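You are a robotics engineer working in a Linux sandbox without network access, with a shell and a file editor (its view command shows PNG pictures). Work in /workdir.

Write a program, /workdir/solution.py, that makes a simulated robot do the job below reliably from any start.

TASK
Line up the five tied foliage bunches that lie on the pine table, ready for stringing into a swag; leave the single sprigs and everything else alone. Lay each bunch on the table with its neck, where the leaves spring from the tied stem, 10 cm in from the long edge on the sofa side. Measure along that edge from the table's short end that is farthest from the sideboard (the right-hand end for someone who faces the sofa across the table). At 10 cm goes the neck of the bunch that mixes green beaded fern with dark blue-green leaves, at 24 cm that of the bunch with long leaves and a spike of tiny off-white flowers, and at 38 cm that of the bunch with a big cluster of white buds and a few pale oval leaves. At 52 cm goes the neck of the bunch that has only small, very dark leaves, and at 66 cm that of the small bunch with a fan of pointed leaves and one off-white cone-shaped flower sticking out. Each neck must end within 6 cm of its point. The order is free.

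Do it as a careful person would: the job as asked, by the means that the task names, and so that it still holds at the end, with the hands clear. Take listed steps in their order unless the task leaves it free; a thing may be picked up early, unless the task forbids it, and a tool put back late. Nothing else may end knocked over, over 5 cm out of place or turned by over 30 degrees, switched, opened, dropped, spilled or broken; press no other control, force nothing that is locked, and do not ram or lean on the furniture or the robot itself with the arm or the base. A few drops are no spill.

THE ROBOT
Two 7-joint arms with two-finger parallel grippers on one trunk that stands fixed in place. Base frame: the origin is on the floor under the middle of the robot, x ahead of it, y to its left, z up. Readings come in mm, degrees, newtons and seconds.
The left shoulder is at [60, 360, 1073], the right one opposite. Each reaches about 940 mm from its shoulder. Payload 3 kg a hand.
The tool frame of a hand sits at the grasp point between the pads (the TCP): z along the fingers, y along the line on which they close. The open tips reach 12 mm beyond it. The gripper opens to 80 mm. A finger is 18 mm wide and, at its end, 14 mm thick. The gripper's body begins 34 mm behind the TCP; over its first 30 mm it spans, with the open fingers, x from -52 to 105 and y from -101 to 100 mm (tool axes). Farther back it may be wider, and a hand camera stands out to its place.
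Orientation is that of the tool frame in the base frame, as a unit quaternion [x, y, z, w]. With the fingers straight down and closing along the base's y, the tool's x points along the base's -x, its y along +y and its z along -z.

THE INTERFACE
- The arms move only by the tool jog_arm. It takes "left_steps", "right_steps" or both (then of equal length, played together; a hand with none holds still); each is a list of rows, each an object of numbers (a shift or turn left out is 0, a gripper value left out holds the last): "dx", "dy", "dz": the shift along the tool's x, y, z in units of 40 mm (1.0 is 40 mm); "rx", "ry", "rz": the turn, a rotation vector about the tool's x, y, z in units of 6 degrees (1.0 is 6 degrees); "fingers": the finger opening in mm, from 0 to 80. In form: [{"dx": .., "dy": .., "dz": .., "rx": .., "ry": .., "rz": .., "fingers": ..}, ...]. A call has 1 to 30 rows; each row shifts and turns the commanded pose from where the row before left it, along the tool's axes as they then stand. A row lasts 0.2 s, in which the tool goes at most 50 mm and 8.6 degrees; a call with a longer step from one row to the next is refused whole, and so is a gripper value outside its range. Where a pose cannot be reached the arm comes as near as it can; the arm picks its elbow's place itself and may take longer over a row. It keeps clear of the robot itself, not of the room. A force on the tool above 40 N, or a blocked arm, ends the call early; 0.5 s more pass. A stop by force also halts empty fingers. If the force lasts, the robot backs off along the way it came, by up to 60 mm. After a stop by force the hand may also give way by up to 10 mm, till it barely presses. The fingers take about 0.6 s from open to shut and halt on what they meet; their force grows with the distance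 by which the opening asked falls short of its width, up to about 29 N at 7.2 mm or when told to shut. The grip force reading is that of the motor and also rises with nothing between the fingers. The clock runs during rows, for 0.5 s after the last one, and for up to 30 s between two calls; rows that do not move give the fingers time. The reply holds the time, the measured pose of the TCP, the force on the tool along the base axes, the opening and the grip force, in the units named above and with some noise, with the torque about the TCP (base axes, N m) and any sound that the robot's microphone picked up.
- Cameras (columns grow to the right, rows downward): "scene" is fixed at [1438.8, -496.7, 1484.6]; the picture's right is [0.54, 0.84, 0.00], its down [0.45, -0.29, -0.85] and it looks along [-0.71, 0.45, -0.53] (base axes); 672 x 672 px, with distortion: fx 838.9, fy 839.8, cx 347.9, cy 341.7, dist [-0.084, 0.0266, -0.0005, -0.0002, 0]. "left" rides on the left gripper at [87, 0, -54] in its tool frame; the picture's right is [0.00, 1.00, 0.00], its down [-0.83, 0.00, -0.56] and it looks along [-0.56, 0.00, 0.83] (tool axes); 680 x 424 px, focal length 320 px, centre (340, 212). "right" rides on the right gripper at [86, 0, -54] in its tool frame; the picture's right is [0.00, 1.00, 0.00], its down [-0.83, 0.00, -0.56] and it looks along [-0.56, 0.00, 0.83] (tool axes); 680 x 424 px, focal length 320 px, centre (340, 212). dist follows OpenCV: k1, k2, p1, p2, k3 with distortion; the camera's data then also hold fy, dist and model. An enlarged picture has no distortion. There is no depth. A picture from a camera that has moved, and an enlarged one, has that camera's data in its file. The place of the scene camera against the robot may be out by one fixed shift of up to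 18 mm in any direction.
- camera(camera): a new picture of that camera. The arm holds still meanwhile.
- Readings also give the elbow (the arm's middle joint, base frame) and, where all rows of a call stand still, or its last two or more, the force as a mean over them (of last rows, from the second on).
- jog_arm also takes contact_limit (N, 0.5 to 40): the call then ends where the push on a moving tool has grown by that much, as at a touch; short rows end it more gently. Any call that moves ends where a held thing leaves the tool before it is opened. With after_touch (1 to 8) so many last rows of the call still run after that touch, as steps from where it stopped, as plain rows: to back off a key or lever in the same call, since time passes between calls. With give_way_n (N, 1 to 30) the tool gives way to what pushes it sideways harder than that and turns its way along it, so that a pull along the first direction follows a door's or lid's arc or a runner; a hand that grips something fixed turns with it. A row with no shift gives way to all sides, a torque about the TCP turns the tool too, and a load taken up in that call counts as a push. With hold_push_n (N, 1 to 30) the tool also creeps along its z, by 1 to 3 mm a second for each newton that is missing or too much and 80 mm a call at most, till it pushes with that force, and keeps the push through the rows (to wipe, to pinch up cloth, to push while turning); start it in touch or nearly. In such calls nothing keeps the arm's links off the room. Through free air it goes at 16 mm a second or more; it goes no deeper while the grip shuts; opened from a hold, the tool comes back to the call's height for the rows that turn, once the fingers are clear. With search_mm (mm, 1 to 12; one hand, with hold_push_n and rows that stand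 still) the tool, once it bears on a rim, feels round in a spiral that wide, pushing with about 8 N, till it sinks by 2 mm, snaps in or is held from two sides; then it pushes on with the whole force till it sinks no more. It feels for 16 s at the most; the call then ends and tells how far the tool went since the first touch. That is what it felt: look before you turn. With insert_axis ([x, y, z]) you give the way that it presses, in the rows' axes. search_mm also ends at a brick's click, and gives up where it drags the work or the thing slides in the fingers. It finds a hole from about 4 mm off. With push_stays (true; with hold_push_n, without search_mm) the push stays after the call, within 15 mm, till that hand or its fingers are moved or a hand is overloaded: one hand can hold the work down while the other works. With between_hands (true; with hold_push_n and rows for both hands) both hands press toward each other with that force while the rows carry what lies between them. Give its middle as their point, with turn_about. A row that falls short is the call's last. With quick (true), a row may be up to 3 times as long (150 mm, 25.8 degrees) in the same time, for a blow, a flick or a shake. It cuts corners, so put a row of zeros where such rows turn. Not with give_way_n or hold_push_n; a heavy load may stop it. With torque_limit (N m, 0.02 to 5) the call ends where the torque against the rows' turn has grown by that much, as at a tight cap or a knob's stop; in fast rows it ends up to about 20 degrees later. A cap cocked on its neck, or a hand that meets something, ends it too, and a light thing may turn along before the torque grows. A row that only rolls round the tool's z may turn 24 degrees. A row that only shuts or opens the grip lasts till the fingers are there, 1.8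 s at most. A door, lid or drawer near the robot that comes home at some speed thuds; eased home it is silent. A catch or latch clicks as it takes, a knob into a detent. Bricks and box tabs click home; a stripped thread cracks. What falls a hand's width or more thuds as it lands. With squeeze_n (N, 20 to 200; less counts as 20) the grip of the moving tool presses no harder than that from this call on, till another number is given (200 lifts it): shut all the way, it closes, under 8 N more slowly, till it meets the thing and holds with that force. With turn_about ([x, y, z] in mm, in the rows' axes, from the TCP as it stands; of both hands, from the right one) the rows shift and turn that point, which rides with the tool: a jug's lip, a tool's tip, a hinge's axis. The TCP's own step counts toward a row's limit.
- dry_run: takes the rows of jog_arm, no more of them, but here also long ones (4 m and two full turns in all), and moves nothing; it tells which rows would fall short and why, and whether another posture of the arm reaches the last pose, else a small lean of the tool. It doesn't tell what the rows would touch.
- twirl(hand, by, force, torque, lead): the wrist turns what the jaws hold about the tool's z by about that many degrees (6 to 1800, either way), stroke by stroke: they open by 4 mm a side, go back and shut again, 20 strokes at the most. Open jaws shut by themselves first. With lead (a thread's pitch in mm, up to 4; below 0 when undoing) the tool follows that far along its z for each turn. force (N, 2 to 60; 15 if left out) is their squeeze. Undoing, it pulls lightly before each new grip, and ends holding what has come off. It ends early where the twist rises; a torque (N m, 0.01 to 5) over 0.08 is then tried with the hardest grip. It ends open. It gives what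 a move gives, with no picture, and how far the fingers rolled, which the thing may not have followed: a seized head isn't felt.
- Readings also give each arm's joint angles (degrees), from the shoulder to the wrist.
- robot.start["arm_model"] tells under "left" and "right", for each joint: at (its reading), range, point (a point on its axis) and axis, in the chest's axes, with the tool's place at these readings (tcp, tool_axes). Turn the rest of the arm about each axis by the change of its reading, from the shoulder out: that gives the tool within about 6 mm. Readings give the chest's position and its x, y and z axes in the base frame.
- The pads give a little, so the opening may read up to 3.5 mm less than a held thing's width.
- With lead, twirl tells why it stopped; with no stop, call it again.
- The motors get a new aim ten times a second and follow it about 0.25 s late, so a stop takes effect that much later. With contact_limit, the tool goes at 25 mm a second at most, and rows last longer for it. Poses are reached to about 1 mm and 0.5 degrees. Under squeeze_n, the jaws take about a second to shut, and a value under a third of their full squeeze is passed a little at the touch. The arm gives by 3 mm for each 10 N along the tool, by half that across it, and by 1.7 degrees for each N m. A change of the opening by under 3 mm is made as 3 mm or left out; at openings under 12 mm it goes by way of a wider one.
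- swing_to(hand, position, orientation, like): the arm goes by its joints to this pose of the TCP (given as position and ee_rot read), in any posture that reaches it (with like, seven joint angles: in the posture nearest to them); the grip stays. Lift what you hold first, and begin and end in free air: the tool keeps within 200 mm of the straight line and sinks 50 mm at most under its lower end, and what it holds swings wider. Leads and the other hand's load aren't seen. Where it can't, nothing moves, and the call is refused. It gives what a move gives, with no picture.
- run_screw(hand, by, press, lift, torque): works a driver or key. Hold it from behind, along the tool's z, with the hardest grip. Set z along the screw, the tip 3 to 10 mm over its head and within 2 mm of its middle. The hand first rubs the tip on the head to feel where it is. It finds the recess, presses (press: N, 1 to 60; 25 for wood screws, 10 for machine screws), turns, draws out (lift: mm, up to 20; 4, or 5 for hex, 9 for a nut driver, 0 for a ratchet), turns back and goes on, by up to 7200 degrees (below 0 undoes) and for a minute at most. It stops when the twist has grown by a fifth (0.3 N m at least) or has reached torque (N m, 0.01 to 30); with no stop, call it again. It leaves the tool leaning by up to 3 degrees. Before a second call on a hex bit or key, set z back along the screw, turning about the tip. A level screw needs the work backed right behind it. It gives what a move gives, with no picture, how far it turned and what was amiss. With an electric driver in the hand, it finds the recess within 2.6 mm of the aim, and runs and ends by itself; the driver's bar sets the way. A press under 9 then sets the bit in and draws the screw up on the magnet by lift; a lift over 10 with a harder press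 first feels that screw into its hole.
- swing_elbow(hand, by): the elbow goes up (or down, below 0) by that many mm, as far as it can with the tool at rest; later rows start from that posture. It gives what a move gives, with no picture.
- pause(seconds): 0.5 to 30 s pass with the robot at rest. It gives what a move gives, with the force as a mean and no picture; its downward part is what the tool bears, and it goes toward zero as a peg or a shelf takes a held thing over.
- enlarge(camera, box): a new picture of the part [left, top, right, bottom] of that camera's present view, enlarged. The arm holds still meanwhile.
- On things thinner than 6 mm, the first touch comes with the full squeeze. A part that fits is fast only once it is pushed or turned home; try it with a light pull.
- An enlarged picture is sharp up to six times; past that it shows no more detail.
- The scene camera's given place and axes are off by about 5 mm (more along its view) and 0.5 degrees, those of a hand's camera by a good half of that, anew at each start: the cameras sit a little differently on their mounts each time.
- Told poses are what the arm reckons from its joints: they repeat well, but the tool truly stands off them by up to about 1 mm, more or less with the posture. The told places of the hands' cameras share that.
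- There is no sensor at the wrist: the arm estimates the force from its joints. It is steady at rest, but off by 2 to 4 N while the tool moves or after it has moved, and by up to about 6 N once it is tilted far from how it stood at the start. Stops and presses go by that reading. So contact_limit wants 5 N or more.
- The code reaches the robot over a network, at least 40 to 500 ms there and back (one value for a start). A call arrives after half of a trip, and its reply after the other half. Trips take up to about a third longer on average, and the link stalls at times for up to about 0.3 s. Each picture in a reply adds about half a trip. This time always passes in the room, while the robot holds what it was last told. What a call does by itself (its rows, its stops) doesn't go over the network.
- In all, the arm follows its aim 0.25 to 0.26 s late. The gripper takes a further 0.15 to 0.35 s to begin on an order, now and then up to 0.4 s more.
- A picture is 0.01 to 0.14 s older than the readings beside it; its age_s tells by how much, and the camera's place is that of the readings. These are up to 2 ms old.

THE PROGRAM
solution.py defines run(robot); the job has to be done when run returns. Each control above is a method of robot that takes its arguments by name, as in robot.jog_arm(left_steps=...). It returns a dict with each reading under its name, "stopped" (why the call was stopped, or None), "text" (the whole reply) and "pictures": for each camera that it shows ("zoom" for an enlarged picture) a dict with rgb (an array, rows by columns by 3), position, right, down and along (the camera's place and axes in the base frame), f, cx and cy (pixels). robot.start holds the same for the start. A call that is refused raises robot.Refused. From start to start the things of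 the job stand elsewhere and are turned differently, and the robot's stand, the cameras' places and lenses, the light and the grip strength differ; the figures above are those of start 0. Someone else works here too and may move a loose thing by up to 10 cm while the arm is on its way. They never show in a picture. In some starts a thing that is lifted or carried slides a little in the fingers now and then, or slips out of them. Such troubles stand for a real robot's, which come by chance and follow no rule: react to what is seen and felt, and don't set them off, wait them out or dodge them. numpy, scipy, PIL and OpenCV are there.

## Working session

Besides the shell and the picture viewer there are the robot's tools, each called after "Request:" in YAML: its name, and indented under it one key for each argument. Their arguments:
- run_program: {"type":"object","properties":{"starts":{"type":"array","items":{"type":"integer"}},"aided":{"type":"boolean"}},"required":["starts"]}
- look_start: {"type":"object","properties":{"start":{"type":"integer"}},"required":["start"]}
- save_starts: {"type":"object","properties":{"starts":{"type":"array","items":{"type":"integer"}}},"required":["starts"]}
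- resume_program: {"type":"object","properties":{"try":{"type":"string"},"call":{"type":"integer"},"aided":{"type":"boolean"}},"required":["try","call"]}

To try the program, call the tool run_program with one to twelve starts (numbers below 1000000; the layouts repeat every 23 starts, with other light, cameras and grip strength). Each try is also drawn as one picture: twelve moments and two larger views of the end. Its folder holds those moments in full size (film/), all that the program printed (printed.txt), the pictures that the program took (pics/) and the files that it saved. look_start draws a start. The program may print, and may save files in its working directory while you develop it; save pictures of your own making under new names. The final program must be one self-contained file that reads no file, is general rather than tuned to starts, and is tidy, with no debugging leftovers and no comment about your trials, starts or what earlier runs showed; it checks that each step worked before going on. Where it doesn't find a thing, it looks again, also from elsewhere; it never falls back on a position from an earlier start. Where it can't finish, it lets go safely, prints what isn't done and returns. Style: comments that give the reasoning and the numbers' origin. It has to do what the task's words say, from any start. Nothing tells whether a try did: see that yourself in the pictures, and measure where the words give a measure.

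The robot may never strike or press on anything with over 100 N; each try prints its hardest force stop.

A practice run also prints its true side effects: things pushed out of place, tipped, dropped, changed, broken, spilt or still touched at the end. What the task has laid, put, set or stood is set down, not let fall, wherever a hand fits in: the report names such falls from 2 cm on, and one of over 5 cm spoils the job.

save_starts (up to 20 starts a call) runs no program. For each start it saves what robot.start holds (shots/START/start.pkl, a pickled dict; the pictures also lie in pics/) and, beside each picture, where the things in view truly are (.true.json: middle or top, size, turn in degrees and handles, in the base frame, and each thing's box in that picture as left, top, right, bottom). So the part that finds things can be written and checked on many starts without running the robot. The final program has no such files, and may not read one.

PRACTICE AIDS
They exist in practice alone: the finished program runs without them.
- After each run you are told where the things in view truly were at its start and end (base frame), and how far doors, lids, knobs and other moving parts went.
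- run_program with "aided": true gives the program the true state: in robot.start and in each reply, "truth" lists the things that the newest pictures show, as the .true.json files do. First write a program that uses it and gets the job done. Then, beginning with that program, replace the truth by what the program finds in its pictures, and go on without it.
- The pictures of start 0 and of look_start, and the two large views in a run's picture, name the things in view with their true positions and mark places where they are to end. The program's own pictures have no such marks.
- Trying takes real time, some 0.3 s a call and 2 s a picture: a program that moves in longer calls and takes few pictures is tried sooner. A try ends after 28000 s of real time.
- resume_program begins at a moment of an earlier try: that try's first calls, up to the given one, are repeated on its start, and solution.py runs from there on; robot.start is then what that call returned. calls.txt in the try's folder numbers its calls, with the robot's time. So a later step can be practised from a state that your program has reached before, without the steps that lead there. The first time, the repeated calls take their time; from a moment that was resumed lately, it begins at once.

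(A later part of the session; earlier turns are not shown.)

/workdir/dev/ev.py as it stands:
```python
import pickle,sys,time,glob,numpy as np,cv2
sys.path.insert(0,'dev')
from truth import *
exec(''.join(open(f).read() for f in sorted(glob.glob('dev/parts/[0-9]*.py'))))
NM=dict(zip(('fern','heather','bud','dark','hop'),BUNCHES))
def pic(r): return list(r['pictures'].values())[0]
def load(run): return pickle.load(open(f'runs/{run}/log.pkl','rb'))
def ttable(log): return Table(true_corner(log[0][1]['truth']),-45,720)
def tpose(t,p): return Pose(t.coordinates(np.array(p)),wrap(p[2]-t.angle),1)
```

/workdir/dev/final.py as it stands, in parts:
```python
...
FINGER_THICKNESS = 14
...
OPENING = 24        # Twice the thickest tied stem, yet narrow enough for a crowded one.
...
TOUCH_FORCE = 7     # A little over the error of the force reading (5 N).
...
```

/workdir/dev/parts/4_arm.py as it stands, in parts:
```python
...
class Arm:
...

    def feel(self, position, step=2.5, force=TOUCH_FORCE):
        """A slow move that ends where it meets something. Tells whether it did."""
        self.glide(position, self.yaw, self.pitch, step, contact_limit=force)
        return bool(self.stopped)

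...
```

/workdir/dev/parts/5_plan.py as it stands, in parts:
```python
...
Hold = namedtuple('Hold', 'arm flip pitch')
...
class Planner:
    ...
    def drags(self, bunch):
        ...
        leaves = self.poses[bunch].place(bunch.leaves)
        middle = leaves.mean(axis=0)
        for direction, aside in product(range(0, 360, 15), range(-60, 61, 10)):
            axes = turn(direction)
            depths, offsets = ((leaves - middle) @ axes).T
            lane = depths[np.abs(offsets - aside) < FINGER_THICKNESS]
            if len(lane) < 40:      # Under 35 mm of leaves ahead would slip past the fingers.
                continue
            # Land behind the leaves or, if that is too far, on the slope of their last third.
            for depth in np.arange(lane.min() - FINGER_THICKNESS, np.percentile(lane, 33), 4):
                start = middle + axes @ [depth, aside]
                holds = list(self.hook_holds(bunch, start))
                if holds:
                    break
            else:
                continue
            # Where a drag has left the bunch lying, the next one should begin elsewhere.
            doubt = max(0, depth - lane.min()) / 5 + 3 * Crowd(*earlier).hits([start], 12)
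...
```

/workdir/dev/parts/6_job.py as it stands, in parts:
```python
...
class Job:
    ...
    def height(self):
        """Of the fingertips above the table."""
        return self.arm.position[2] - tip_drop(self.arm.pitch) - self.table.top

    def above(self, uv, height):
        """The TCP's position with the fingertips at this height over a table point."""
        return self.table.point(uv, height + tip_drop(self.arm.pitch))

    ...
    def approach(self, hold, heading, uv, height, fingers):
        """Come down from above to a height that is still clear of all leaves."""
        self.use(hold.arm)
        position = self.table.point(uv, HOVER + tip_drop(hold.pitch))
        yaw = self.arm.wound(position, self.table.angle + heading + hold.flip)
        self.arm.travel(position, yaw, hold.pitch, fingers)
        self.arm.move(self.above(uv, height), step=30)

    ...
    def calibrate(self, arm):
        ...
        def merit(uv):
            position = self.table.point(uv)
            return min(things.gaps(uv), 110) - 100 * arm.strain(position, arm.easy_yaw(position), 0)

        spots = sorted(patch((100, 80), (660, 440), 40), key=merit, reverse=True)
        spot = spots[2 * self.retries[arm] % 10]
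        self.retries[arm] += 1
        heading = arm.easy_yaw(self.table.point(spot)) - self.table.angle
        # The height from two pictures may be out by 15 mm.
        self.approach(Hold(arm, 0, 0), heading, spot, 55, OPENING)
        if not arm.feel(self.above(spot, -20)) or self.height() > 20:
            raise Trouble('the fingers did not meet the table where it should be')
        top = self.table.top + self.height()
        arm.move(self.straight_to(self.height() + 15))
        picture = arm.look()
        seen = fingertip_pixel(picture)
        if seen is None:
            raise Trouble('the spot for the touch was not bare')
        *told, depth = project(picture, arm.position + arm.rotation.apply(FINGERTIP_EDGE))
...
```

Request:
run_program:
  starts: [54,57,59,65,68]
  aided: true

```text
start 54: the program ran to its end; ended at 401 s after 212 calls; force stops 0; side effects: none; picture: runs/033_start54/film.png
truly, at the start (base frame, mm): white hop bunch middle [580.0, -127.0, 725.0], turned 168.0 degrees; pine table top [929.0, -95.0, 720.0], turned 135.0 degrees; dark eucalyptus bunch middle [866.0, 47.0, 734.0], turned 171.0 degrees; white bud bunch middle [575.0, 119.0, 729.0], turned 135.0 degrees; trailing fern bunch middle [434.0, 132.0, 724.0], turned 135.0 degrees; white heather bunch middle [565.0, 168.0, 727.0], turned 135.0 degrees; white hop spray of the white hop bunch middle [497.0, -89.0, 732.0], turned to -0.7 degrees (shut 0.0, open 30.0); willow leaf spray of the white hop bunch middle [555.0, -73.0, 730.0], turned to -0.4 degrees (shut 0.0, open 30.0); main spray of the white hop bunch middle [563.0, -74.0, 725.0], turned to 0.4 degrees (shut 0.0, open 30.0); short piece of twine middle [547.0, -37.0, 721.0]; main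 spray of the trailing fern bunch middle [493.0, 211.0, 724.0], turned to 1.3 degrees (shut 0.0, open 30.0); bead fern spray of the trailing fern bunch middle [474.0, 200.0, 728.0], turned to -0.4 degrees (shut 0.0, open 30.0); leaf rosette of the white heather bunch middle [578.0, 160.0, 730.0], turned to -0.8 degrees (shut 0.0, open 30.0); sage leaf spray of the white bud bunch middle [539.0, 151.0, 736.0], turned to 0.4 degrees (shut 0.0, open 30.0); dark eucalyptus spray of the trailing fern bunch middle [439.0, 208.0, 732.0], turned to 1.3 degrees (shut 0.0, open 30.0); willow leaf spray of the white heather bunch middle [650.0, 166.0, 728.0], turned to -0.2 degrees (shut 0.0, open 30.0)
truly, at the end (base frame, mm): white hop bunch middle [753.0, -250.0, 725.0], turned 82.0 degrees; pine table top [929.0, -95.0, 720.0], turned 135.0 degrees; dark eucalyptus bunch middle [669.0, -132.0, 734.0], turned 115.0 degrees; white bud bunch middle [589.0, -27.0, 727.0], turned 8.0 degrees; trailing fern bunch middle [370.0, 174.0, 724.0], turned 119.0 degrees; white heather bunch middle [491.0, 60.0, 727.0], turned -170.0 degrees; white bud spray of the white bud bunch middle [605.0, 19.0, 740.0], turned to -4.8 degrees (shut 0.0, open 30.0); sage leaf spray of the white bud bunch middle [636.0, -19.0, 733.0], turned to -0.6 degrees (shut 0.0, open 30.0); main spray of the white bud bunch middle [657.0, 36.0, 731.0], turned to 1.5 degrees (shut 0.0, open 30.0); short piece of twine middle [549.0, -41.0, 721.0]; leaf rosette of the white heather bunch middle [506.0, 66.0, 730.0], turned to -1.2 degrees (shut 0.0, open 30.0); main spray of the white heather bunch middle [575.0, 107.0, 729.0], turned to -0.3 degrees (shut 0.0, open 30.0); willow leaf spray of the white heather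 bunch middle [541.0, 128.0, 728.0], turned to -0.2 degrees (shut 0.0, open 30.0); dark eucalyptus spray of the dark eucalyptus bunch middle [711.0, -113.0, 736.0], turned to -2.0 degrees (shut 0.0, open 30.0); main spray of the dark eucalyptus bunch middle [739.0, -98.0, 729.0], turned to -0.0 degrees (shut 0.0, open 30.0); twine offcut middle [816.0, -31.0, 721.0]
truly, parts that move: white hop spray of the white hop bunch turns from 0 (shut) to 30 (open) degrees: -0.7 at the start, -2.3 to -0.6 on the way, -0.9 at the end; willow leaf spray of the white hop bunch turns from 0 (shut) to 30 (open) degrees: -0.4 at the start, -2.1 to -0.2 on the way, -0.2 at the end; main spray of the white hop bunch turns from 0 (shut) to 30 (open) degrees: 0.4 at the start, -1.1 to 0.5 on the way, 0.4 at the end; main spray of the trailing fern bunch turns from 0 (shut) to 30 (open) degrees: 1.3 at the start, -7.4 to 2.1 on the way, 1.7 at the end; bead fern spray of the trailing fern bunch turns from 0 (shut) to 30 (open) degrees: -0.4 at the start, -2.8 to 0.1 on the way, -0.2 at the end; leaf rosette of the white heather bunch turns from 0 (shut) to 30 (open) degrees: -0.8 at the start, -2.3 to -0.8 on the way, -1.2 at the end; sage leaf spray of the white bud bunch turns from 0 (shut) to 30 (open) degrees: 0.4 at the start, -0.7 to 1.2 on the way, -0.6 at the end; dark eucalyptus spray of the trailing fern bunch turns from 0 (shut) to 30 (open) degrees: 1.3 at the start, -5.4 to 1.7 on the way, 1.5 at the end
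   cal right [0.2 1. ] 721.0 720.5 [221. 152.] -44.8
Carry: cone flower bunch, right arm
   fit 0.88 (-0.7 -3.7 1) (0.7 -1.7 -4) f0 p0 h1.1 w4.4
Sweep: white bud bunch, right arm
Carry: white bud bunch, right arm
   fit 0.77 (-2.1 1.6 0) (-2.7 -2.0 0) f0 p6 h1.1 w4.1
Carry: fern bunch, right arm
   fit 0.87 (-2.2 -0.7 0) (0.1 -0.6 2) f0 p0 h0.7 w4.1
Carry: flower spike bunch, right arm
   fit 0.80 (-1.9 1.0 -1) (-1.3 -0.5 -1) f0 p0 h0.7 w8.5
   cal left [ 0.8 -1.1] 720.5 720.1 [221. 152.] -44.8
Drag: dark leaf bunch, left arm
   at [9. 5.] dir 47 L95 aside49 p30 from [546. 370.] 133 h20.7 left2 
   -> shift [63. 65.] swing -8
Drag: dark leaf bunch, left arm
   at [ 24. -43.] dir 70 L44 aside29 p15 from [448. 365.] 125 h7.7 left0 
   -> shift [17. 33.] swing -9
Carry: dark leaf bunch, left arm
   fit 0.86 (-4.9 1.8 0) (0.9 1.1 5) f180 p0 h0.8 w5.5
Done: the neck of the fern bunch is 6 mm from its point
Done: the neck of the flower spike bunch is 2 mm from its point
Done: the neck of the white bud bunch is 4 mm from its point
Done: the neck of the dark leaf bunch is 1 mm from its point
Done: the neck of the cone flower bunch is 5 mm from its point

start 57: the program ran to its end; ended at 345 s after 215 calls; force stops 1, the hardest at 40 N; side effects: none; picture: runs/033_start57/film.png
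truly, at the start (base frame, mm): white hop bunch middle [533.0, -194.0, 725.0], turned 135.0 degrees; pine table top [894.0, -130.0, 720.0], turned 135.0 degrees; dark eucalyptus bunch middle [847.0, -6.0, 734.0], turned -177.0 degrees; white bud bunch middle [539.0, 84.0, 729.0], turned 135.0 degrees; trailing fern bunch middle [398.0, 97.0, 724.0], turned 135.0 degrees; white heather bunch middle [530.0, 133.0, 727.0], turned 135.0 degrees; leaf rosette of the white heather bunch middle [543.0, 124.0, 730.0], turned to -0.8 degrees (shut 0.0, open 30.0); sage leaf spray of the white bud bunch middle [504.0, 116.0, 736.0], turned to 0.4 degrees (shut 0.0, open 30.0); willow leaf spray of the white heather bunch middle [614.0, 131.0, 728.0], turned to -0.2 degrees (shut 0.0, open 30.0); main spray of the trailing fern bunch middle [458.0, 175.0, 724.0], turned to 1.3 degrees (shut 0.0, open 30.0); bead fern spray of the trailing fern bunch middle [439.0, 165.0, 728.0], turned to -0.4 degrees (shut 0.0, open 30.0); white bud spray of the white bud bunch middle [493.0, 67.0, 738.0], turned to -4.8 degrees (shut 0.0, open 30.0); main spray of the white heather bunch middle [617.0, 91.0, 729.0], turned to -0.3 degrees (shut 0.0, open 30.0); dark eucalyptus spray of the trailing fern bunch middle [403.0, 173.0, 732.0], turned to 1.3 degrees (shut 0.0, open 30.0); main spray of the white bud bunch middle [447.0, 100.0, 731.0], turned to 3.7 degrees (shut 0.0, open 30.0); willow leaf spray of the white hop bunch middle [542.0, -136.0, 730.0], turned to -0.0 degrees (shut 0.0, open 30.0)
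truly, at the end (base frame, mm): white hop bunch middle [717.0, -287.0, 725.0], turned 82.0 degrees; pine table top [894.0, -130.0, 720.0], turned 135.0 degrees; dark eucalyptus bunch middle [632.0, -167.0, 734.0], turned 125.0 degrees; white bud bunch middle [552.0, -67.0, 727.0], turned 8.0 degrees; trailing fern bunch middle [335.0, 135.0, 724.0], turned 118.0 degrees; white heather bunch middle [456.0, 23.0, 727.0], turned -168.0 degrees; white bud spray of the white bud bunch middle [567.0, -21.0, 740.0], turned to -4.8 degrees (shut 0.0, open 30.0); sage leaf spray of the white bud bunch middle [599.0, -58.0, 733.0], turned to -0.5 degrees (shut 0.0, open 30.0); main spray of the white bud bunch middle [620.0, -3.0, 731.0], turned to 1.4 degrees (shut 0.0, open 30.0); short piece of twine middle [514.0, -76.0, 721.0]; leaf rosette of the white heather bunch middle [470.0, 29.0, 730.0], turned to -1.2 degrees (shut 0.0, open 30.0); main spray of the white heather bunch middle [538.0, 72.0, 729.0], turned to -0.3 degrees (shut 0.0, open 30.0); dark eucalyptus spray of the dark eucalyptus bunch middle [670.0, -143.0, 736.0], turned to -2.0 degrees (shut 0.0, open 30.0); willow leaf spray of the white heather bunch middle [504.0, 93.0, 728.0], turned to -0.2 degrees (shut 0.0, open 30.0); main spray of the dark eucalyptus bunch middle [695.0, -122.0, 729.0], turned to -0.0 degrees (shut 0.0, open 30.0); twine offcut middle [781.0, -67.0, 721.0]
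truly, parts that move: leaf rosette of the white heather bunch turns from 0 (shut) to 30 (open) degrees: -0.8 at the start, -2.3 to -0.8 on the way, -1.2 at the end; sage leaf spray of the white bud bunch turns from 0 (shut) to 30 (open) degrees: 0.4 at the start, -0.6 to 1.1 on the way, -0.5 at the end; willow leaf spray of the white heather bunch turns from 0 (shut) to 30 (open) degrees: -0.2 at the start, -5.7 to 0.4 on the way, -0.2 at the end; main spray of the trailing fern bunch turns from 0 (shut) to 30 (open) degrees: 1.3 at the start, -5.8 to 4.7 on the way, 1.3 at the end; bead fern spray of the trailing fern bunch turns from 0 (shut) to 30 (open) degrees: -0.4 at the start, -2.9 to 1.5 on the way, -0.4 at the end; white bud spray of the white bud bunch turns from 0 (shut) to 30 (open) degrees: -4.8 at the start, -4.8 to -3.5 on the way, -4.8 at the end; main spray of the white heather bunch turns from 0 (shut) to 30 (open) degrees: -0.3 at the start, -1.8 to 1.7 on the way, -0.3 at the end; dark eucalyptus spray of the trailing fern bunch turns from 0 (shut) to 30 (open) degrees: 1.3 at the start, -2.4 to 2.4 on the way, 1.3 at the end
   cal right [-0.6  2.4] 716.1 720.9 [186. 115.] -44.8
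Carry: cone flower bunch, right arm
   fit 0.80 (2.9 -1.8 0) (1.5 -1.6 -2) f0 p0 h0.5 w4.8
Sweep: white bud bunch, right arm
Carry: white bud bunch, right arm
   fit 0.75 (-1.9 -1.2 1) (-0.7 -2.9 -1) f0 p0 h1.3 w4.2
Carry: fern bunch, right arm
   fit 0.84 (-3.3 -3.1 0) (2.0 -1.1 3) f0 p0 h0.8 w4.8
Carry: flower spike bunch, right arm
   fit 0.80 (0.8 3.0 -1) (-1.2 -0.0 -1) f0 p0 h1.0 w8.8
Drag: dark leaf bunch, right arm
   at [ 5. -3.] dir 51 L94 aside49 p30 from [567. 373.] 144 h18.9 left1 
   -> shift [60. 69.] swing -4
   cal left [ 2.8 -1.7] 720.9 721.1 [186. 115.] -44.8
Carry: dark leaf bunch, right arm
   fit 0.72 (-3.8 6.4 0) (0.6 1.0 5) f0 p-12 h0.5 w5.7
Carry: dark leaf bunch, right arm
   fit 0.72 (0.1 3.4 0) (0.3 0.4 5) f0 p0 h0.9 w5.5
Done: the neck of the fern bunch is 4 mm from its point
Done: the neck of the flower spike bunch is 2 mm from its point
Done: the neck of the white bud bunch is 1 mm from its point
Done: the neck of the dark leaf bunch is 5 mm from its point
Done: the neck of the cone flower bunch is 13 mm from its point

start 59: the program ran to its end; ended at 343 s after 193 calls; force stops 1, the hardest at 40 N; side effects: none; picture: runs/033_start59/film.png
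truly, at the start (base frame, mm): white hop bunch middle [533.0, -194.0, 725.0], turned 135.0 degrees; pine table top [894.0, -130.0, 720.0], turned 135.0 degrees; dark eucalyptus bunch middle [826.0, 8.0, 734.0], turned -176.0 degrees; white bud bunch middle [539.0, 84.0, 729.0], turned 135.0 degrees; trailing fern bunch middle [398.0, 97.0, 724.0], turned 135.0 degrees; white heather bunch middle [530.0, 133.0, 727.0], turned 135.0 degrees; main spray of the trailing fern bunch middle [458.0, 175.0, 724.0], turned to 1.3 degrees (shut 0.0, open 30.0); bead fern spray of the trailing fern bunch middle [439.0, 165.0, 728.0], turned to -0.4 degrees (shut 0.0, open 30.0); dark eucalyptus spray of the trailing fern bunch middle [403.0, 173.0, 732.0], turned to 1.3 degrees (shut 0.0, open 30.0); sage leaf spray of the white bud bunch middle [504.0, 116.0, 736.0], turned to 0.4 degrees (shut 0.0, open 30.0); leaf rosette of the white heather bunch middle [543.0, 124.0, 730.0], turned to -0.8 degrees (shut 0.0, open 30.0); main spray of the white bud bunch middle [447.0, 100.0, 731.0], turned to 3.7 degrees (shut 0.0, open 30.0); white bud spray of the white bud bunch middle [493.0, 67.0, 738.0], turned to -4.8 degrees (shut 0.0, open 30.0); willow leaf spray of the white heather bunch middle [614.0, 131.0, 728.0], turned to -0.2 degrees (shut 0.0, open 30.0); main spray of the white heather bunch middle [617.0, 91.0, 729.0], turned to -0.3 degrees (shut 0.0, open 30.0); willow leaf spray of the white hop bunch middle [542.0, -136.0, 730.0], turned to -0.0 degrees (shut 0.0, open 30.0)
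truly, at the end (base frame, mm): white hop bunch middle [722.0, -285.0, 725.0], turned 81.0 degrees; pine table top [894.0, -130.0, 720.0], turned 135.0 degrees; dark eucalyptus bunch middle [636.0, -164.0, 734.0], turned 124.0 degrees; white bud bunch middle [558.0, -61.0, 727.0], turned 8.0 degrees; trailing fern bunch middle [340.0, 140.0, 724.0], turned 119.0 degrees; white heather bunch middle [460.0, 25.0, 727.0], turned -170.0 degrees; white bud spray of the white bud bunch middle [574.0, -16.0, 740.0], turned to -4.8 degrees (shut 0.0, open 30.0); sage leaf spray of the white bud bunch middle [605.0, -53.0, 733.0], turned to -0.5 degrees (shut 0.0, open 30.0); main spray of the white bud bunch middle [626.0, 3.0, 731.0], turned to 1.4 degrees (shut 0.0, open 30.0); short piece of twine middle [511.0, -75.0, 721.0]; leaf rosette of the white heather bunch middle [474.0, 30.0, 730.0], turned to -1.2 degrees (shut 0.0, open 30.0); main spray of the white heather bunch middle [544.0, 71.0, 729.0], turned to -0.3 degrees (shut 0.0, open 30.0); willow leaf spray of the white heather bunch middle [510.0, 92.0, 728.0], turned to -0.2 degrees (shut 0.0, open 30.0); dark eucalyptus spray of the dark eucalyptus bunch middle [674.0, -139.0, 736.0], turned to -2.0 degrees (shut 0.0, open 30.0); main spray of the dark eucalyptus bunch middle [699.0, -119.0, 729.0], turned to 0.0 degrees (shut 0.0, open 30.0); twine offcut middle [781.0, -67.0, 721.0]
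truly, parts that move: main spray of the trailing fern bunch turns from 0 (shut) to 30 (open) degrees: 1.3 at the start, -4.2 to 3.8 on the way, 1.5 at the end; bead fern spray of the trailing fern bunch turns from 0 (shut) to 30 (open) degrees: -0.4 at the start, -2.8 to 1 on the way, -0.3 at the end; dark eucalyptus spray of the trailing fern bunch turns from 0 (shut) to 30 (open) degrees: 1.3 at the start, -0.9 to 2.3 on the way, 1.4 at the end; sage leaf spray of the white bud bunch turns from 0 (shut) to 30 (open) degrees: 0.4 at the start, -1.3 to 1 on the way, -0.5 at the end; leaf rosette of the white heather bunch turns from 0 (shut) to 30 (open) degrees: -0.8 at the start, -2.3 to -0.8 on the way, -1.2 at the end; main spray of the white bud bunch turns from 0 (shut) to 30 (open) degrees: 3.7 at the start, -1 to 3.7 on the way, 1.4 at the end; white bud spray of the white bud bunch turns from 0 (shut) to 30 (open) degrees: -4.8 at the start, -4.8 to -4 on the way, -4.8 at the end; willow leaf spray of the white heather bunch turns from 0 (shut) to 30 (open) degrees: -0.2 at the start, -5.7 to 0.4 on the way, -0.2 at the end
   cal right [0.3 2.6] 711.9 720.6 [190. 119.] -44.9
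Carry: cone flower bunch, right arm
   fit 0.81 (3.5 -3.5 1) (0.3 0.3 -1) f0 p0 h1.0 w5.0
Sweep: white bud bunch, right arm
Carry: white bud bunch, right arm
   fit 0.68 (-1.1 -1.5 0) (-0.4 -0.8 0) f0 p0 h1.7 w5.0
Carry: fern bunch, right arm
   fit 0.83 (-1.0 0.5 0) (0.6 -0.8 2) f0 p0 h0.9 w4.7
Carry: flower spike bunch, right arm
   fit 0.76 (-1.6 2.3 0) (0.3 -0.7 0) f0 p0 h0.1 w9.0
   cal left [-1.3  1.7] 720.6 720.6 [190. 119.] -44.9
Drag: dark leaf bunch, left arm
   at [ 34. -37.] dir 81 L70 aside30 p30 from [542. 363.] 144 h15.0 left1 
   -> shift [14. 67.] swing -2
Carry: dark leaf bunch, right arm
   fit 0.69 (0.5 2.1 -1) (0.4 1.4 4) f0 p0 h1.8 w5.8
Done: the neck of the fern bunch is 2 mm from its point
Done: the neck of the flower spike bunch is 2 mm from its point
Done: the neck of the white bud bunch is 6 mm from its point
Done: the neck of the dark leaf bunch is 7 mm from its point
Done: the neck of the cone flower bunch is 13 mm from its point

start 65: the program ran to its end; ended at 340 s after 193 calls; force stops 1, the hardest at 40 N; side effects: none; picture: runs/033_start65/film.png
truly, at the start (base frame, mm): white hop bunch middle [579.0, -198.0, 725.0], turned 96.0 degrees; pine table top [929.0, -165.0, 720.0], turned 135.0 degrees; dark eucalyptus bunch middle [851.0, 5.0, 734.0], turned -179.0 degrees; white bud bunch middle [575.0, 49.0, 729.0], turned 135.0 degrees; trailing fern bunch middle [434.0, 62.0, 724.0], turned 135.0 degrees; white heather bunch middle [565.0, 97.0, 727.0], turned 135.0 degrees; willow leaf spray of the white heather bunch middle [650.0, 96.0, 728.0], turned to -0.2 degrees (shut 0.0, open 30.0); leaf rosette of the white heather bunch middle [578.0, 89.0, 730.0], turned to -0.8 degrees (shut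 0.0, open 30.0); sage leaf spray of the white bud bunch middle [539.0, 80.0, 736.0], turned to 0.4 degrees (shut 0.0, open 30.0); main spray of the trailing fern bunch middle [493.0, 140.0, 724.0], turned to 1.3 degrees (shut 0.0, open 30.0); main spray of the white heather bunch middle [652.0, 56.0, 729.0], turned to -0.3 degrees (shut 0.0, open 30.0); bead fern spray of the trailing fern bunch middle [474.0, 130.0, 728.0], turned to -0.4 degrees (shut 0.0, open 30.0); willow leaf spray of the white hop bunch middle [622.0, -158.0, 730.0], turned to 0.2 degrees (shut 0.0, open 30.0); dark eucalyptus spray of the trailing fern bunch middle [439.0, 137.0, 732.0], turned to 1.3 degrees (shut 0.0, open 30.0); white hop spray of the white hop bunch middle [589.0, -108.0, 732.0], turned to -1.1 degrees (shut 0.0, open 30.0); main spray of the white hop bunch middle [624.0, -165.0, 724.0], turned to 0.4 degrees (shut 0.0, open 30.0)
truly, at the end (base frame, mm): white hop bunch middle [751.0, -315.0, 725.0], turned 82.0 degrees; pine table top [929.0, -165.0, 720.0], turned 135.0 degrees; dark eucalyptus bunch middle [666.0, -193.0, 734.0], turned 125.0 degrees; white bud bunch middle [586.0, -92.0, 727.0], turned 7.0 degrees; trailing fern bunch middle [369.0, 110.0, 724.0], turned 119.0 degrees; white heather bunch middle [490.0, -6.0, 727.0], turned -172.0 degrees; white bud spray of the white bud bunch middle [603.0, -46.0, 740.0], turned to -4.8 degrees (shut 0.0, open 30.0); sage leaf spray of the white bud bunch middle [634.0, -84.0, 733.0], turned to -0.6 degrees (shut 0.0, open 30.0); main spray of the white bud bunch middle [655.0, -29.0, 731.0], turned to 1.5 degrees (shut 0.0, open 30.0); short piece of twine middle [548.0, -113.0, 721.0]; main spray of the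 white heather bunch middle [576.0, 37.0, 729.0], turned to -0.3 degrees (shut 0.0, open 30.0); leaf rosette of the white heather bunch middle [504.0, -1.0, 730.0], turned to -1.2 degrees (shut 0.0, open 30.0); willow leaf spray of the white heather bunch middle [542.0, 60.0, 728.0], turned to -0.2 degrees (shut 0.0, open 30.0); dark eucalyptus spray of the dark eucalyptus bunch middle [704.0, -167.0, 736.0], turned to -2.0 degrees (shut 0.0, open 30.0); main spray of the dark eucalyptus bunch middle [729.0, -147.0, 729.0], turned to -0.0 degrees (shut 0.0, open 30.0); twine offcut middle [816.0, -102.0, 721.0]
truly, parts that move: willow leaf spray of the white heather bunch turns from 0 (shut) to 30 (open) degrees: -0.2 at the start, -5.7 to 0.4 on the way, -0.2 at the end; leaf rosette of the white heather bunch turns from 0 (shut) to 30 (open) degrees: -0.8 at the start, -2.4 to -0.8 on the way, -1.2 at the end; sage leaf spray of the white bud bunch turns from 0 (shut) to 30 (open) degrees: 0.4 at the start, -0.6 to 1.1 on the way, -0.6 at the end; main spray of the trailing fern bunch turns from 0 (shut) to 30 (open) degrees: 1.3 at the start, -4.9 to 2.2 on the way, 1.6 at the end; main spray of the white heather bunch turns from 0 (shut) to 30 (open) degrees: -0.3 at the start, -1.8 to 1.7 on the way, -0.3 at the end; bead fern spray of the trailing fern bunch turns from 0 (shut) to 30 (open) degrees: -0.4 at the start, -2.9 to 0.1 on the way, -0.2 at the end; willow leaf spray of the white hop bunch turns from 0 (shut) to 30 (open) degrees: 0.2 at the start, -2.1 to 0.2 on the way, -0.3 at the end; dark eucalyptus spray of the trailing fern bunch turns from 0 (shut) to 30 (open) degrees: 1.3 at the start, -1.6 to 1.6 on the way, 1.5 at the end
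   cal right [ 0.2 -0.2] 716.1 720.4 [220.  88.] -45.2
Carry: cone flower bunch, right arm
   fit 0.90 (-2.5 0.8 0) (-1.5 -1.1 -3) f0 p0 h0.4 w4.5
Sweep: white bud bunch, right arm
Carry: white bud bunch, right arm
   fit 0.91 (0.9 -0.4 0) (-2.6 -1.9 -3) f0 p0 h1.2 w4.2
Carry: fern bunch, right arm
   fit 0.84 (-2.4 3.4 -1) (-1.6 -0.8 1) f0 p0 h1.4 w4.2
Carry: flower spike bunch, right arm
   fit 0.85 (-1.7 2.9 -2) (-0.8 -0.4 0) f0 p0 h0.9 w8.5
   cal left [-3.5  0.5] 720.4 720.3 [220.  88.] -45.2
Drag: dark leaf bunch, left arm
   at [ 52. -17.] dir 99 L69 aside19 p30 from [517. 375.] 141 h26.7 left0 
   -> shift [-9. 62.] swing -7
Carry: dark leaf bunch, right arm
   fit 0.90 (-2.5 2.8 0) (-3.8 -1.5 2) f0 p-6 h1.5 w5.5
Done: the neck of the fern bunch is 4 mm from its point
Done: the neck of the flower spike bunch is 5 mm from its point
Done: the neck of the white bud bunch is 5 mm from its point
Done: the neck of the dark leaf bunch is 2 mm from its point
Done: the neck of the cone flower bunch is 5 mm from its point

start 68: the program ran to its end; ended at 339 s after 192 calls; force stops 0; side effects: none; picture: runs/033_start68/film.png
truly, at the start (base frame, mm): white hop bunch middle [569.0, -159.0, 725.0], turned 135.0 degrees; pine table top [929.0, -95.0, 720.0], turned 135.0 degrees; dark eucalyptus bunch middle [855.0, 105.0, 734.0], turned 128.0 degrees; white bud bunch middle [575.0, 119.0, 729.0], turned 135.0 degrees; trailing fern bunch middle [434.0, 132.0, 724.0], turned 135.0 degrees; white heather bunch middle [565.0, 168.0, 727.0], turned 135.0 degrees; main spray of the trailing fern bunch middle [493.0, 211.0, 724.0], turned to 1.3 degrees (shut 0.0, open 30.0); bead fern spray of the trailing fern bunch middle [474.0,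 200.0, 728.0], turned to -0.4 degrees (shut 0.0, open 30.0); sage leaf spray of the white bud bunch middle [539.0, 151.0, 736.0], turned to 0.4 degrees (shut 0.0, open 30.0); dark eucalyptus spray of the trailing fern bunch middle [439.0, 208.0, 732.0], turned to 1.3 degrees (shut 0.0, open 30.0); leaf rosette of the white heather bunch middle [578.0, 160.0, 730.0], turned to -0.8 degrees (shut 0.0, open 30.0); main spray of the white bud bunch middle [483.0, 135.0, 731.0], turned to 3.7 degrees (shut 0.0, open 30.0); white bud spray of the white bud bunch middle [528.0, 103.0, 738.0], turned to -4.8 degrees (shut 0.0, open 30.0); willow leaf spray of the white heather bunch middle [650.0, 166.0, 728.0], turned to -0.2 degrees (shut 0.0, open 30.0); main spray of the white heather bunch middle [652.0, 126.0, 729.0], turned to -0.3 degrees (shut 0.0, open 30.0); willow leaf spray of the white hop bunch middle [577.0, -100.0, 730.0], turned to -0.0 degrees (shut 0.0, open 30.0)
truly, at the end (base frame, mm): white hop bunch middle [753.0, -249.0, 725.0], turned 80.0 degrees; pine table top [929.0, -95.0, 720.0], turned 135.0 degrees; dark eucalyptus bunch middle [666.0, -125.0, 734.0], turned 125.0 degrees; white bud bunch middle [588.0, -27.0, 727.0], turned 8.0 degrees; trailing fern bunch middle [371.0, 177.0, 724.0], turned 119.0 degrees; white heather bunch middle [491.0, 62.0, 727.0], turned -169.0 degrees; white bud spray of the white bud bunch middle [604.0, 19.0, 740.0], turned to -4.9 degrees (shut 0.0, open 30.0); sage leaf spray of the white bud bunch middle [635.0, -18.0, 733.0], turned to -0.7 degrees (shut 0.0, open 30.0); main spray of the white bud bunch middle [656.0, 38.0, 731.0], turned to 1.6 degrees (shut 0.0, open 30.0); short piece of twine middle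 [548.0, -41.0, 721.0]; leaf rosette of the white heather bunch middle [505.0, 68.0, 730.0], turned to -1.2 degrees (shut 0.0, open 30.0); main spray of the white heather bunch middle [574.0, 110.0, 729.0], turned to -0.3 degrees (shut 0.0, open 30.0); dark eucalyptus spray of the dark eucalyptus bunch middle [704.0, -100.0, 736.0], turned to -2.0 degrees (shut 0.0, open 30.0); willow leaf spray of the white heather bunch middle [539.0, 131.0, 728.0], turned to -0.2 degrees (shut 0.0, open 30.0); main spray of the dark eucalyptus bunch middle [729.0, -79.0, 729.0], turned to -0.0 degrees (shut 0.0, open 30.0); twine offcut middle [816.0, -31.0, 721.0]
truly, parts that move: main spray of the trailing fern bunch turns from 0 (shut) to 30 (open) degrees: 1.3 at the start, -3.6 to 1.3 on the way, 1.1 at the end; bead fern spray of the trailing fern bunch turns from 0 (shut) to 30 (open) degrees: -0.4 at the start, -2.6 to 0.8 on the way, -0.5 at the end; sage leaf spray of the white bud bunch turns from 0 (shut) to 30 (open) degrees: 0.4 at the start, -0.7 to 1.1 on the way, -0.7 at the end; dark eucalyptus spray of the trailing fern bunch turns from 0 (shut) to 30 (open) degrees: 1.3 at the start, -0.7 to 5.4 on the way, 1.1 at the end; leaf rosette of the white heather bunch turns from 0 (shut) to 30 (open) degrees: -0.8 at the start, -2.2 to -0.8 on the way, -1.2 at the end; main spray of the white bud bunch turns from 0 (shut) to 30 (open) degrees: 3.7 at the start, -0.9 to 3.7 on the way, 1.6 at the end; white bud spray of the white bud bunch turns from 0 (shut) to 30 (open) degrees: -4.8 at the start, -4.9 to -3.6 on the way, -4.9 at the end; willow leaf spray of the white heather bunch turns from 0 (shut) to 30 (open) degrees: -0.2 at the start, -5.7 to 0.4 on the way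, -0.2 at the end
   cal right [0.3 1.3] 720.7 720.3 [219. 155.] -45.0
Carry: cone flower bunch, right arm
   fit 0.82 (-1.1 -0.5 1) (-0.5 2.3 1) f0 p0 h0.4 w4.6
Sweep: white bud bunch, right arm
Carry: white bud bunch, right arm
   fit 0.83 (-0.8 3.1 0) (-1.3 -2.6 0) f0 p6 h1.3 w4.3
Carry: fern bunch, right arm
   fit 0.86 (-3.9 -0.6 0) (-0.4 -0.0 0) f0 p0 h1.4 w4.3
Carry: flower spike bunch, right arm
   fit 0.85 (-3.0 0.3 0) (-2.7 -0.1 0) f0 p0 h1.2 w8.9
   cal left [-0.3 -0.8] 720.3 720.6 [220. 155.] -45.0
Drag: dark leaf bunch, left arm
   at [ 22. -30.] dir 75 L44 aside39 p30 from [488. 395.] 90 h22.3 left2 
   -> shift [10. 46.] swing 1
Carry: dark leaf bunch, left arm
   fit 0.86 (-6.0 1.0 0) (-3.6 -0.1 5) f0 p-6 h0.2 w5.6
Done: the neck of the fern bunch is 5 mm from its point
Done: the neck of the flower spike bunch is 5 mm from its point
Done: the neck of the white bud bunch is 4 mm from its point
Done: the neck of the dark leaf bunch is 5 mm from its point
Done: the neck of the cone flower bunch is 3 mm from its point
```

```bash
cd /workdir && for s in 57 59 65; do echo == $s; grep -n -B3 -A2 -E "above 40|over 40|40 N|exceed" runs/033_start$s/jog.txt | cut -c1-330; done; grep -h -o -E "F\[[^]]*\] .*" runs/033_start*/jog.txt | sed -E 's/F\[[^]]*\] //; s/[0-9.]+/N/g' | sort | uniq -c | cut -c1-400
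```

```text
== 57
115-154 jog l [629.4, 249.0, 980.1] y0 p0 w80.1 J[25, 12, -15, 118, 4, 51, 8] F[0, 2, -2] 
116-155 jog l [538.3, 329.3, 852.4] y-48 p0 w24.0 J[15, 12, -11, 142, 5, 27, -49] F[0, 2, -2] 
117-156 jog l [539.0, 329.2, 788.3] y-48 p0 w24.0 J[15, 22, -10, 140, 12, 18, -53] F[0, 2, -1] 
118:157 jog l [539.4, 328.8, 733.1] y-48 p0 w24.0 J[12, 32, -6, 137, 14, 12, -55] F[1, 2, -1] stopped in row 25 (left hand): the force on the tool passed its limit at 40 N (the readings are from after the stop); the commanded pose is now the me STOPS 1,
119-158 jog l [539.0, 329.3, 748.2] y-48 p0 w24.0 J[12, 29, -6, 138, 14, 14, -55] F[0, 1, -3]  STOPS 1,
120-160 jog l [538.8, 328.9, 774.8] y-48 p0 w24.0 J[14, 25, -8, 139, 12, 17, -54] F[0, 2, -4]  STOPS 1,
== 59
103-138 jog l [629.2, 252.0, 980.4] y0 p0 w79.9 J[25, 12, -15, 118, 4, 51, 8] F[1, -2, -2] 
104-139 jog l [543.5, 330.1, 851.8] y-48 p0 w23.4 J[15, 13, -10, 141, 5, 27, -48] F[2, -1, -1] 
105-140 jog l [543.3, 332.6, 787.4] y-48 p0 w23.4 J[14, 23, -9, 139, 11, 18, -53] F[2, -2, 0] 
106:141 jog l [542.8, 332.0, 732.6] y-48 p0 w23.4 J[11, 32, -5, 136, 13, 12, -55] F[0, -1, -1] stopped in row 24 (left hand): the force on the tool passed its limit at 40 N (the readings are from after the stop); the commanded pose is now the me STOPS 1,
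107-142 jog l [542.7, 332.2, 747.2] y-48 p0 w23.4 J[12, 29, -6, 137, 13, 14, -54] F[2, -2, -2]  STOPS 1,
108-144 jog l [542.7, 332.2, 775.0] y-48 p0 w23.4 J[13, 25, -8, 138, 12, 17, -54] F[2, -2, -1]  STOPS 1,
== 65
136-181 jog r [786.4, -57.7, 777.5] y92 p-5 w5.5 J[12, 69, 17, 55, -12, 56, -67] F[0, 0, -1] 
137-182 jog r [638.6, -227.7, 777.6] y44 p-6 w5.5 J[4, 35, 8, 120, -3, 21, -31] F[0, 0, 0] 
138-183 jog r [638.6, -227.8, 734.5] y44 p-6 w5.5 J[5, 41, 7, 118, -4, 16, -31] F[0, 0, 4] 
139:184 jog r [638.3, -228.0, 733.4] y44 p-6 w17.4 J[5, 41, 7, 118, -4, 16, -31] F[1, 0, 2] stopped in row 1 (right hand): the force on the tool passed its limit at 40 N (the readings are from after the stop); the commanded pose is now the me STOPS 1,
140-185 jog r [635.3, -231.7, 733.4] y44 p-6 w17.4 J[4, 41, 7, 118, -4, 16, -31] F[2, 2, 0]  STOPS 1,
141-186 jog r [635.3, -231.8, 776.2] y44 p-6 w17.4 J[3, 35, 9, 121, -4, 20, -32] F[0, 1, -1]  STOPS 1,
    623 
     82  STOPS N,
      9 stopped in row N (left hand): the force on the tool changed by as much as was asked; the commanded pose now lies on the row's line, as far along as t
      2 stopped in row N (left hand): the force on the tool passed its limit at N N (the readings are from after the stop); the commanded pose is now the me STOPS N,
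     30 stopped in row N (right hand): the force on the tool changed by as much as was asked; the commanded pose now lies on the row's line, as far along as 
      4 stopped in row N (right hand): the force on the tool changed by as much as was asked; the commanded pose now lies on the row's line, as far along as  STOPS N,
      1 stopped in row N (right hand): the force on the tool passed its limit at N N (the readings are from after the stop); the commanded pose is now the me STOPS N,
```

```bash
cd /workdir && python3 - <<'EOF'
import glob,re,json
for f in sorted(glob.glob('runs/0[23]*/jog.txt')):
    L=open(f).read().split('\n')
    for i,l in enumerate(L):
        if 'passed its limit' in l: print(f[5:-8],'|',L[i-1].split('J[')[0],'|',l.split('(')[0][:100])
print(len(glob.glob('runs/0[23]*/jog.txt')))
EOF
```

```text
023_start34 | 16 jog r [681.7, -258.9, 783.2] y54 p0 w24.0  | 17 jog r [681.1, -259.2, 732.4] y54 p0 w24.0 J[10, 46, -1, 105, 1, 29, -46] F[-1, 0, 0] stopped in r
023_start34 | 137 jog l [540.1, 334.3, 788.1] y-47 p0 w24.0  | 138 jog l [540.0, 335.1, 732.3] y-47 p0 w24.0 J[20, 33, -12, 136, 29, 14, -66] F[2, 0, 0] stopped in
023_start35 | 119 jog r [493.5, 13.4, 733.5] y71 p0 w23.5  | 120 jog r [493.5, 15.0, 732.4] y71 p0 w23.5 J[42, 40, -1, 118, 2, 22, -32] F[0, 0, 1] stopped in row
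029_start61 | 200 jog r [470.2, 47.5, 773.8] y-164 p0 w23.7  | 201 jog r [469.9, 45.9, 732.7] y-164 p0 w23.7 J[24, 42, 19, 116, -30, 26, -130] F[0, 0, 1] stopped i
033_start57 | 156 jog l [539.0, 329.2, 788.3] y-48 p0 w24.0  | 157 jog l [539.4, 328.8, 733.1] y-48 p0 w24.0 J[12, 32, -6, 137, 14, 12, -55] F[1, 2, -1] stopped in
033_start59 | 140 jog l [543.3, 332.6, 787.4] y-48 p0 w23.4  | 141 jog l [542.8, 332.0, 732.6] y-48 p0 w23.4 J[11, 32, -5, 136, 13, 12, -55] F[0, -1, -1] stopped i
033_start65 | 183 jog r [638.6, -227.8, 734.5] y44 p-6 w5.5  | 184 jog r [638.3, -228.0, 733.4] y44 p-6 w17.4 J[5, 41, 7, 118, -4, 16, -31] F[1, 0, 2] stopped in r
28
```

```bash
cd /workdir && python3 - <<'EOF'
s=open('dev/parts/5_plan.py').read()
old='''            # Land behind the leaves or, if that is too far, on the slope of their last third.
            for depth in np.arange(lane.min() - FINGER_THICKNESS, np.percentile(lane, 33), 4):'''
new='''            # Land behind the leaves or, if that is too far, on them, up to just past their ridge.
            for depth in np.arange(lane.min() - FINGER_THICKNESS, np.percentile(lane, 67), 4):'''
assert old in s
s=s.replace(old,new); open('dev/parts/5_plan.py','w').write(s)
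s=open('dev/parts/6_job.py').read()
old='''        # The height from two pictures may be out by 15 mm.
        self.approach(Hold(arm, 0, 0), heading, spot, 55, OPENING)
        if not arm.feel(self.above(spot, -20)) or self.height() > 20:'''
new='''        # The height from two pictures may be out by 15 mm. A stop takes effect 0.25 s late, so
        # at 6 mm a second the fingers press only 1.5 mm too far.
        self.approach(Hold(arm, 0, 0), heading, spot, 55, OPENING)
        if not arm.feel(self.above(spot, -20), step=1.2) or self.height() > 20:'''
assert old in s
s=s.replace(old,new); open('dev/parts/6_job.py','w').write(s)
s=open('dev/parts/4_arm.py').read()
s=s.replace("def feel(self, position, step=2.5, force=TOUCH_FORCE):","def feel(self, position, step, force=TOUCH_FORCE):")
open('dev/parts/4_arm.py','w').write(s)
EOF
grep -n "\.feel(" dev/parts/*.py; export OMP_NUM_THREADS=1; timeout 200 python3 dev/t15.py new 6;  timeout 350 python3 dev/t15.py new 12 x
```

```text
dev/parts/6_job.py:124:        if not arm.feel(self.above(spot, -20), step=1.2) or self.height() > 20:
dev/parts/6_job.py:160:            arm.feel(self.above(landing, -6), step=2)
dev/parts/6_job.py:179:                self.arm.feel(self.straight_to(0.5), step=4)
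dev/parts/6_job.py:205:        self.arm.feel(self.above(start, 3), step=4)
dev/parts/6_job.py:208:        self.arm.feel(self.above(end, 3), step=5)
dev/parts/6_job.py:211:        self.arm.feel(self.arm.position + ease * 5 / max(np.linalg.norm(ease), 5), step=5)
dev/parts/6_job.py:218:        self.arm.feel(self.above(start, lowest), step=3)
dev/parts/6_job.py:220:        self.arm.feel(self.above(end, max(self.height() - 1, lowest)), 5, force=2 * TOUCH_FORCE)
8 [2, 1, 2, 2, 1, 2] twine [0, 0, 0, 0, 0, 0] l(7,5)47 l(15,-25)63 2.8s
11 [2, 1, 2, 2, 2, 2] twine [0, 0, 0, 0, 0, 0] r(6,1)50 l(39,-29)81 2.0s
13 [1, 1, 1, 1, 1, 1] twine [1, 0, 0, 0, 0, 0] l(42,-40)94 1.4s
19 [2, 1, 2, 2, 2, 1] twine [0, 0, 0, 0, 5, 0] l(51,-16)96 l(49,-43)139 1.9s
22 [1, 1, 1, 1, 1, 1] twine [0, 0, 0, 0, 0, 0] l(10,-30)75 1.6s
8 [1, 1, 4, 99, 99, 1, 1, 1, 2, 5, 3, 99] twine [4, 0, 0, 0, 0, 19, 0, 0, 0, 0, 0, 0] l(65,-56)122 1.4s
11 [1, 1, 3, 99, 2, 1, 1, 1, 3, 1, 3, 99] twine [0, 0, 0, 0, 8, 16, 0, 6, 0, 8, 2, 0] r(10,-43)50 1.4s
13 [1, 0, 2, 5, 1, 1, 1, 0, 1, 1, 1, 1] twine [0, 0, 0, 0, 7, 23, 0, 0, 0, 8, 0, 0] r(-5,-29)49 1.5s
19 [1, 1, 3, 99, 1, 1, 2, 0, 3, 1, 2, 99] twine [0, 0, 0, 0, 0, 6, 0, 0, 0, 0, 0, 0] l(100,-51)157 1.5s
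22 [0, 0, 1, 99, 99, 1, 0, 0, 0, 1, 1, 99] twine [0, 0, 0, 0, 0, 0, 0, 0, 0, 0, 0, 0] 0.1s
```

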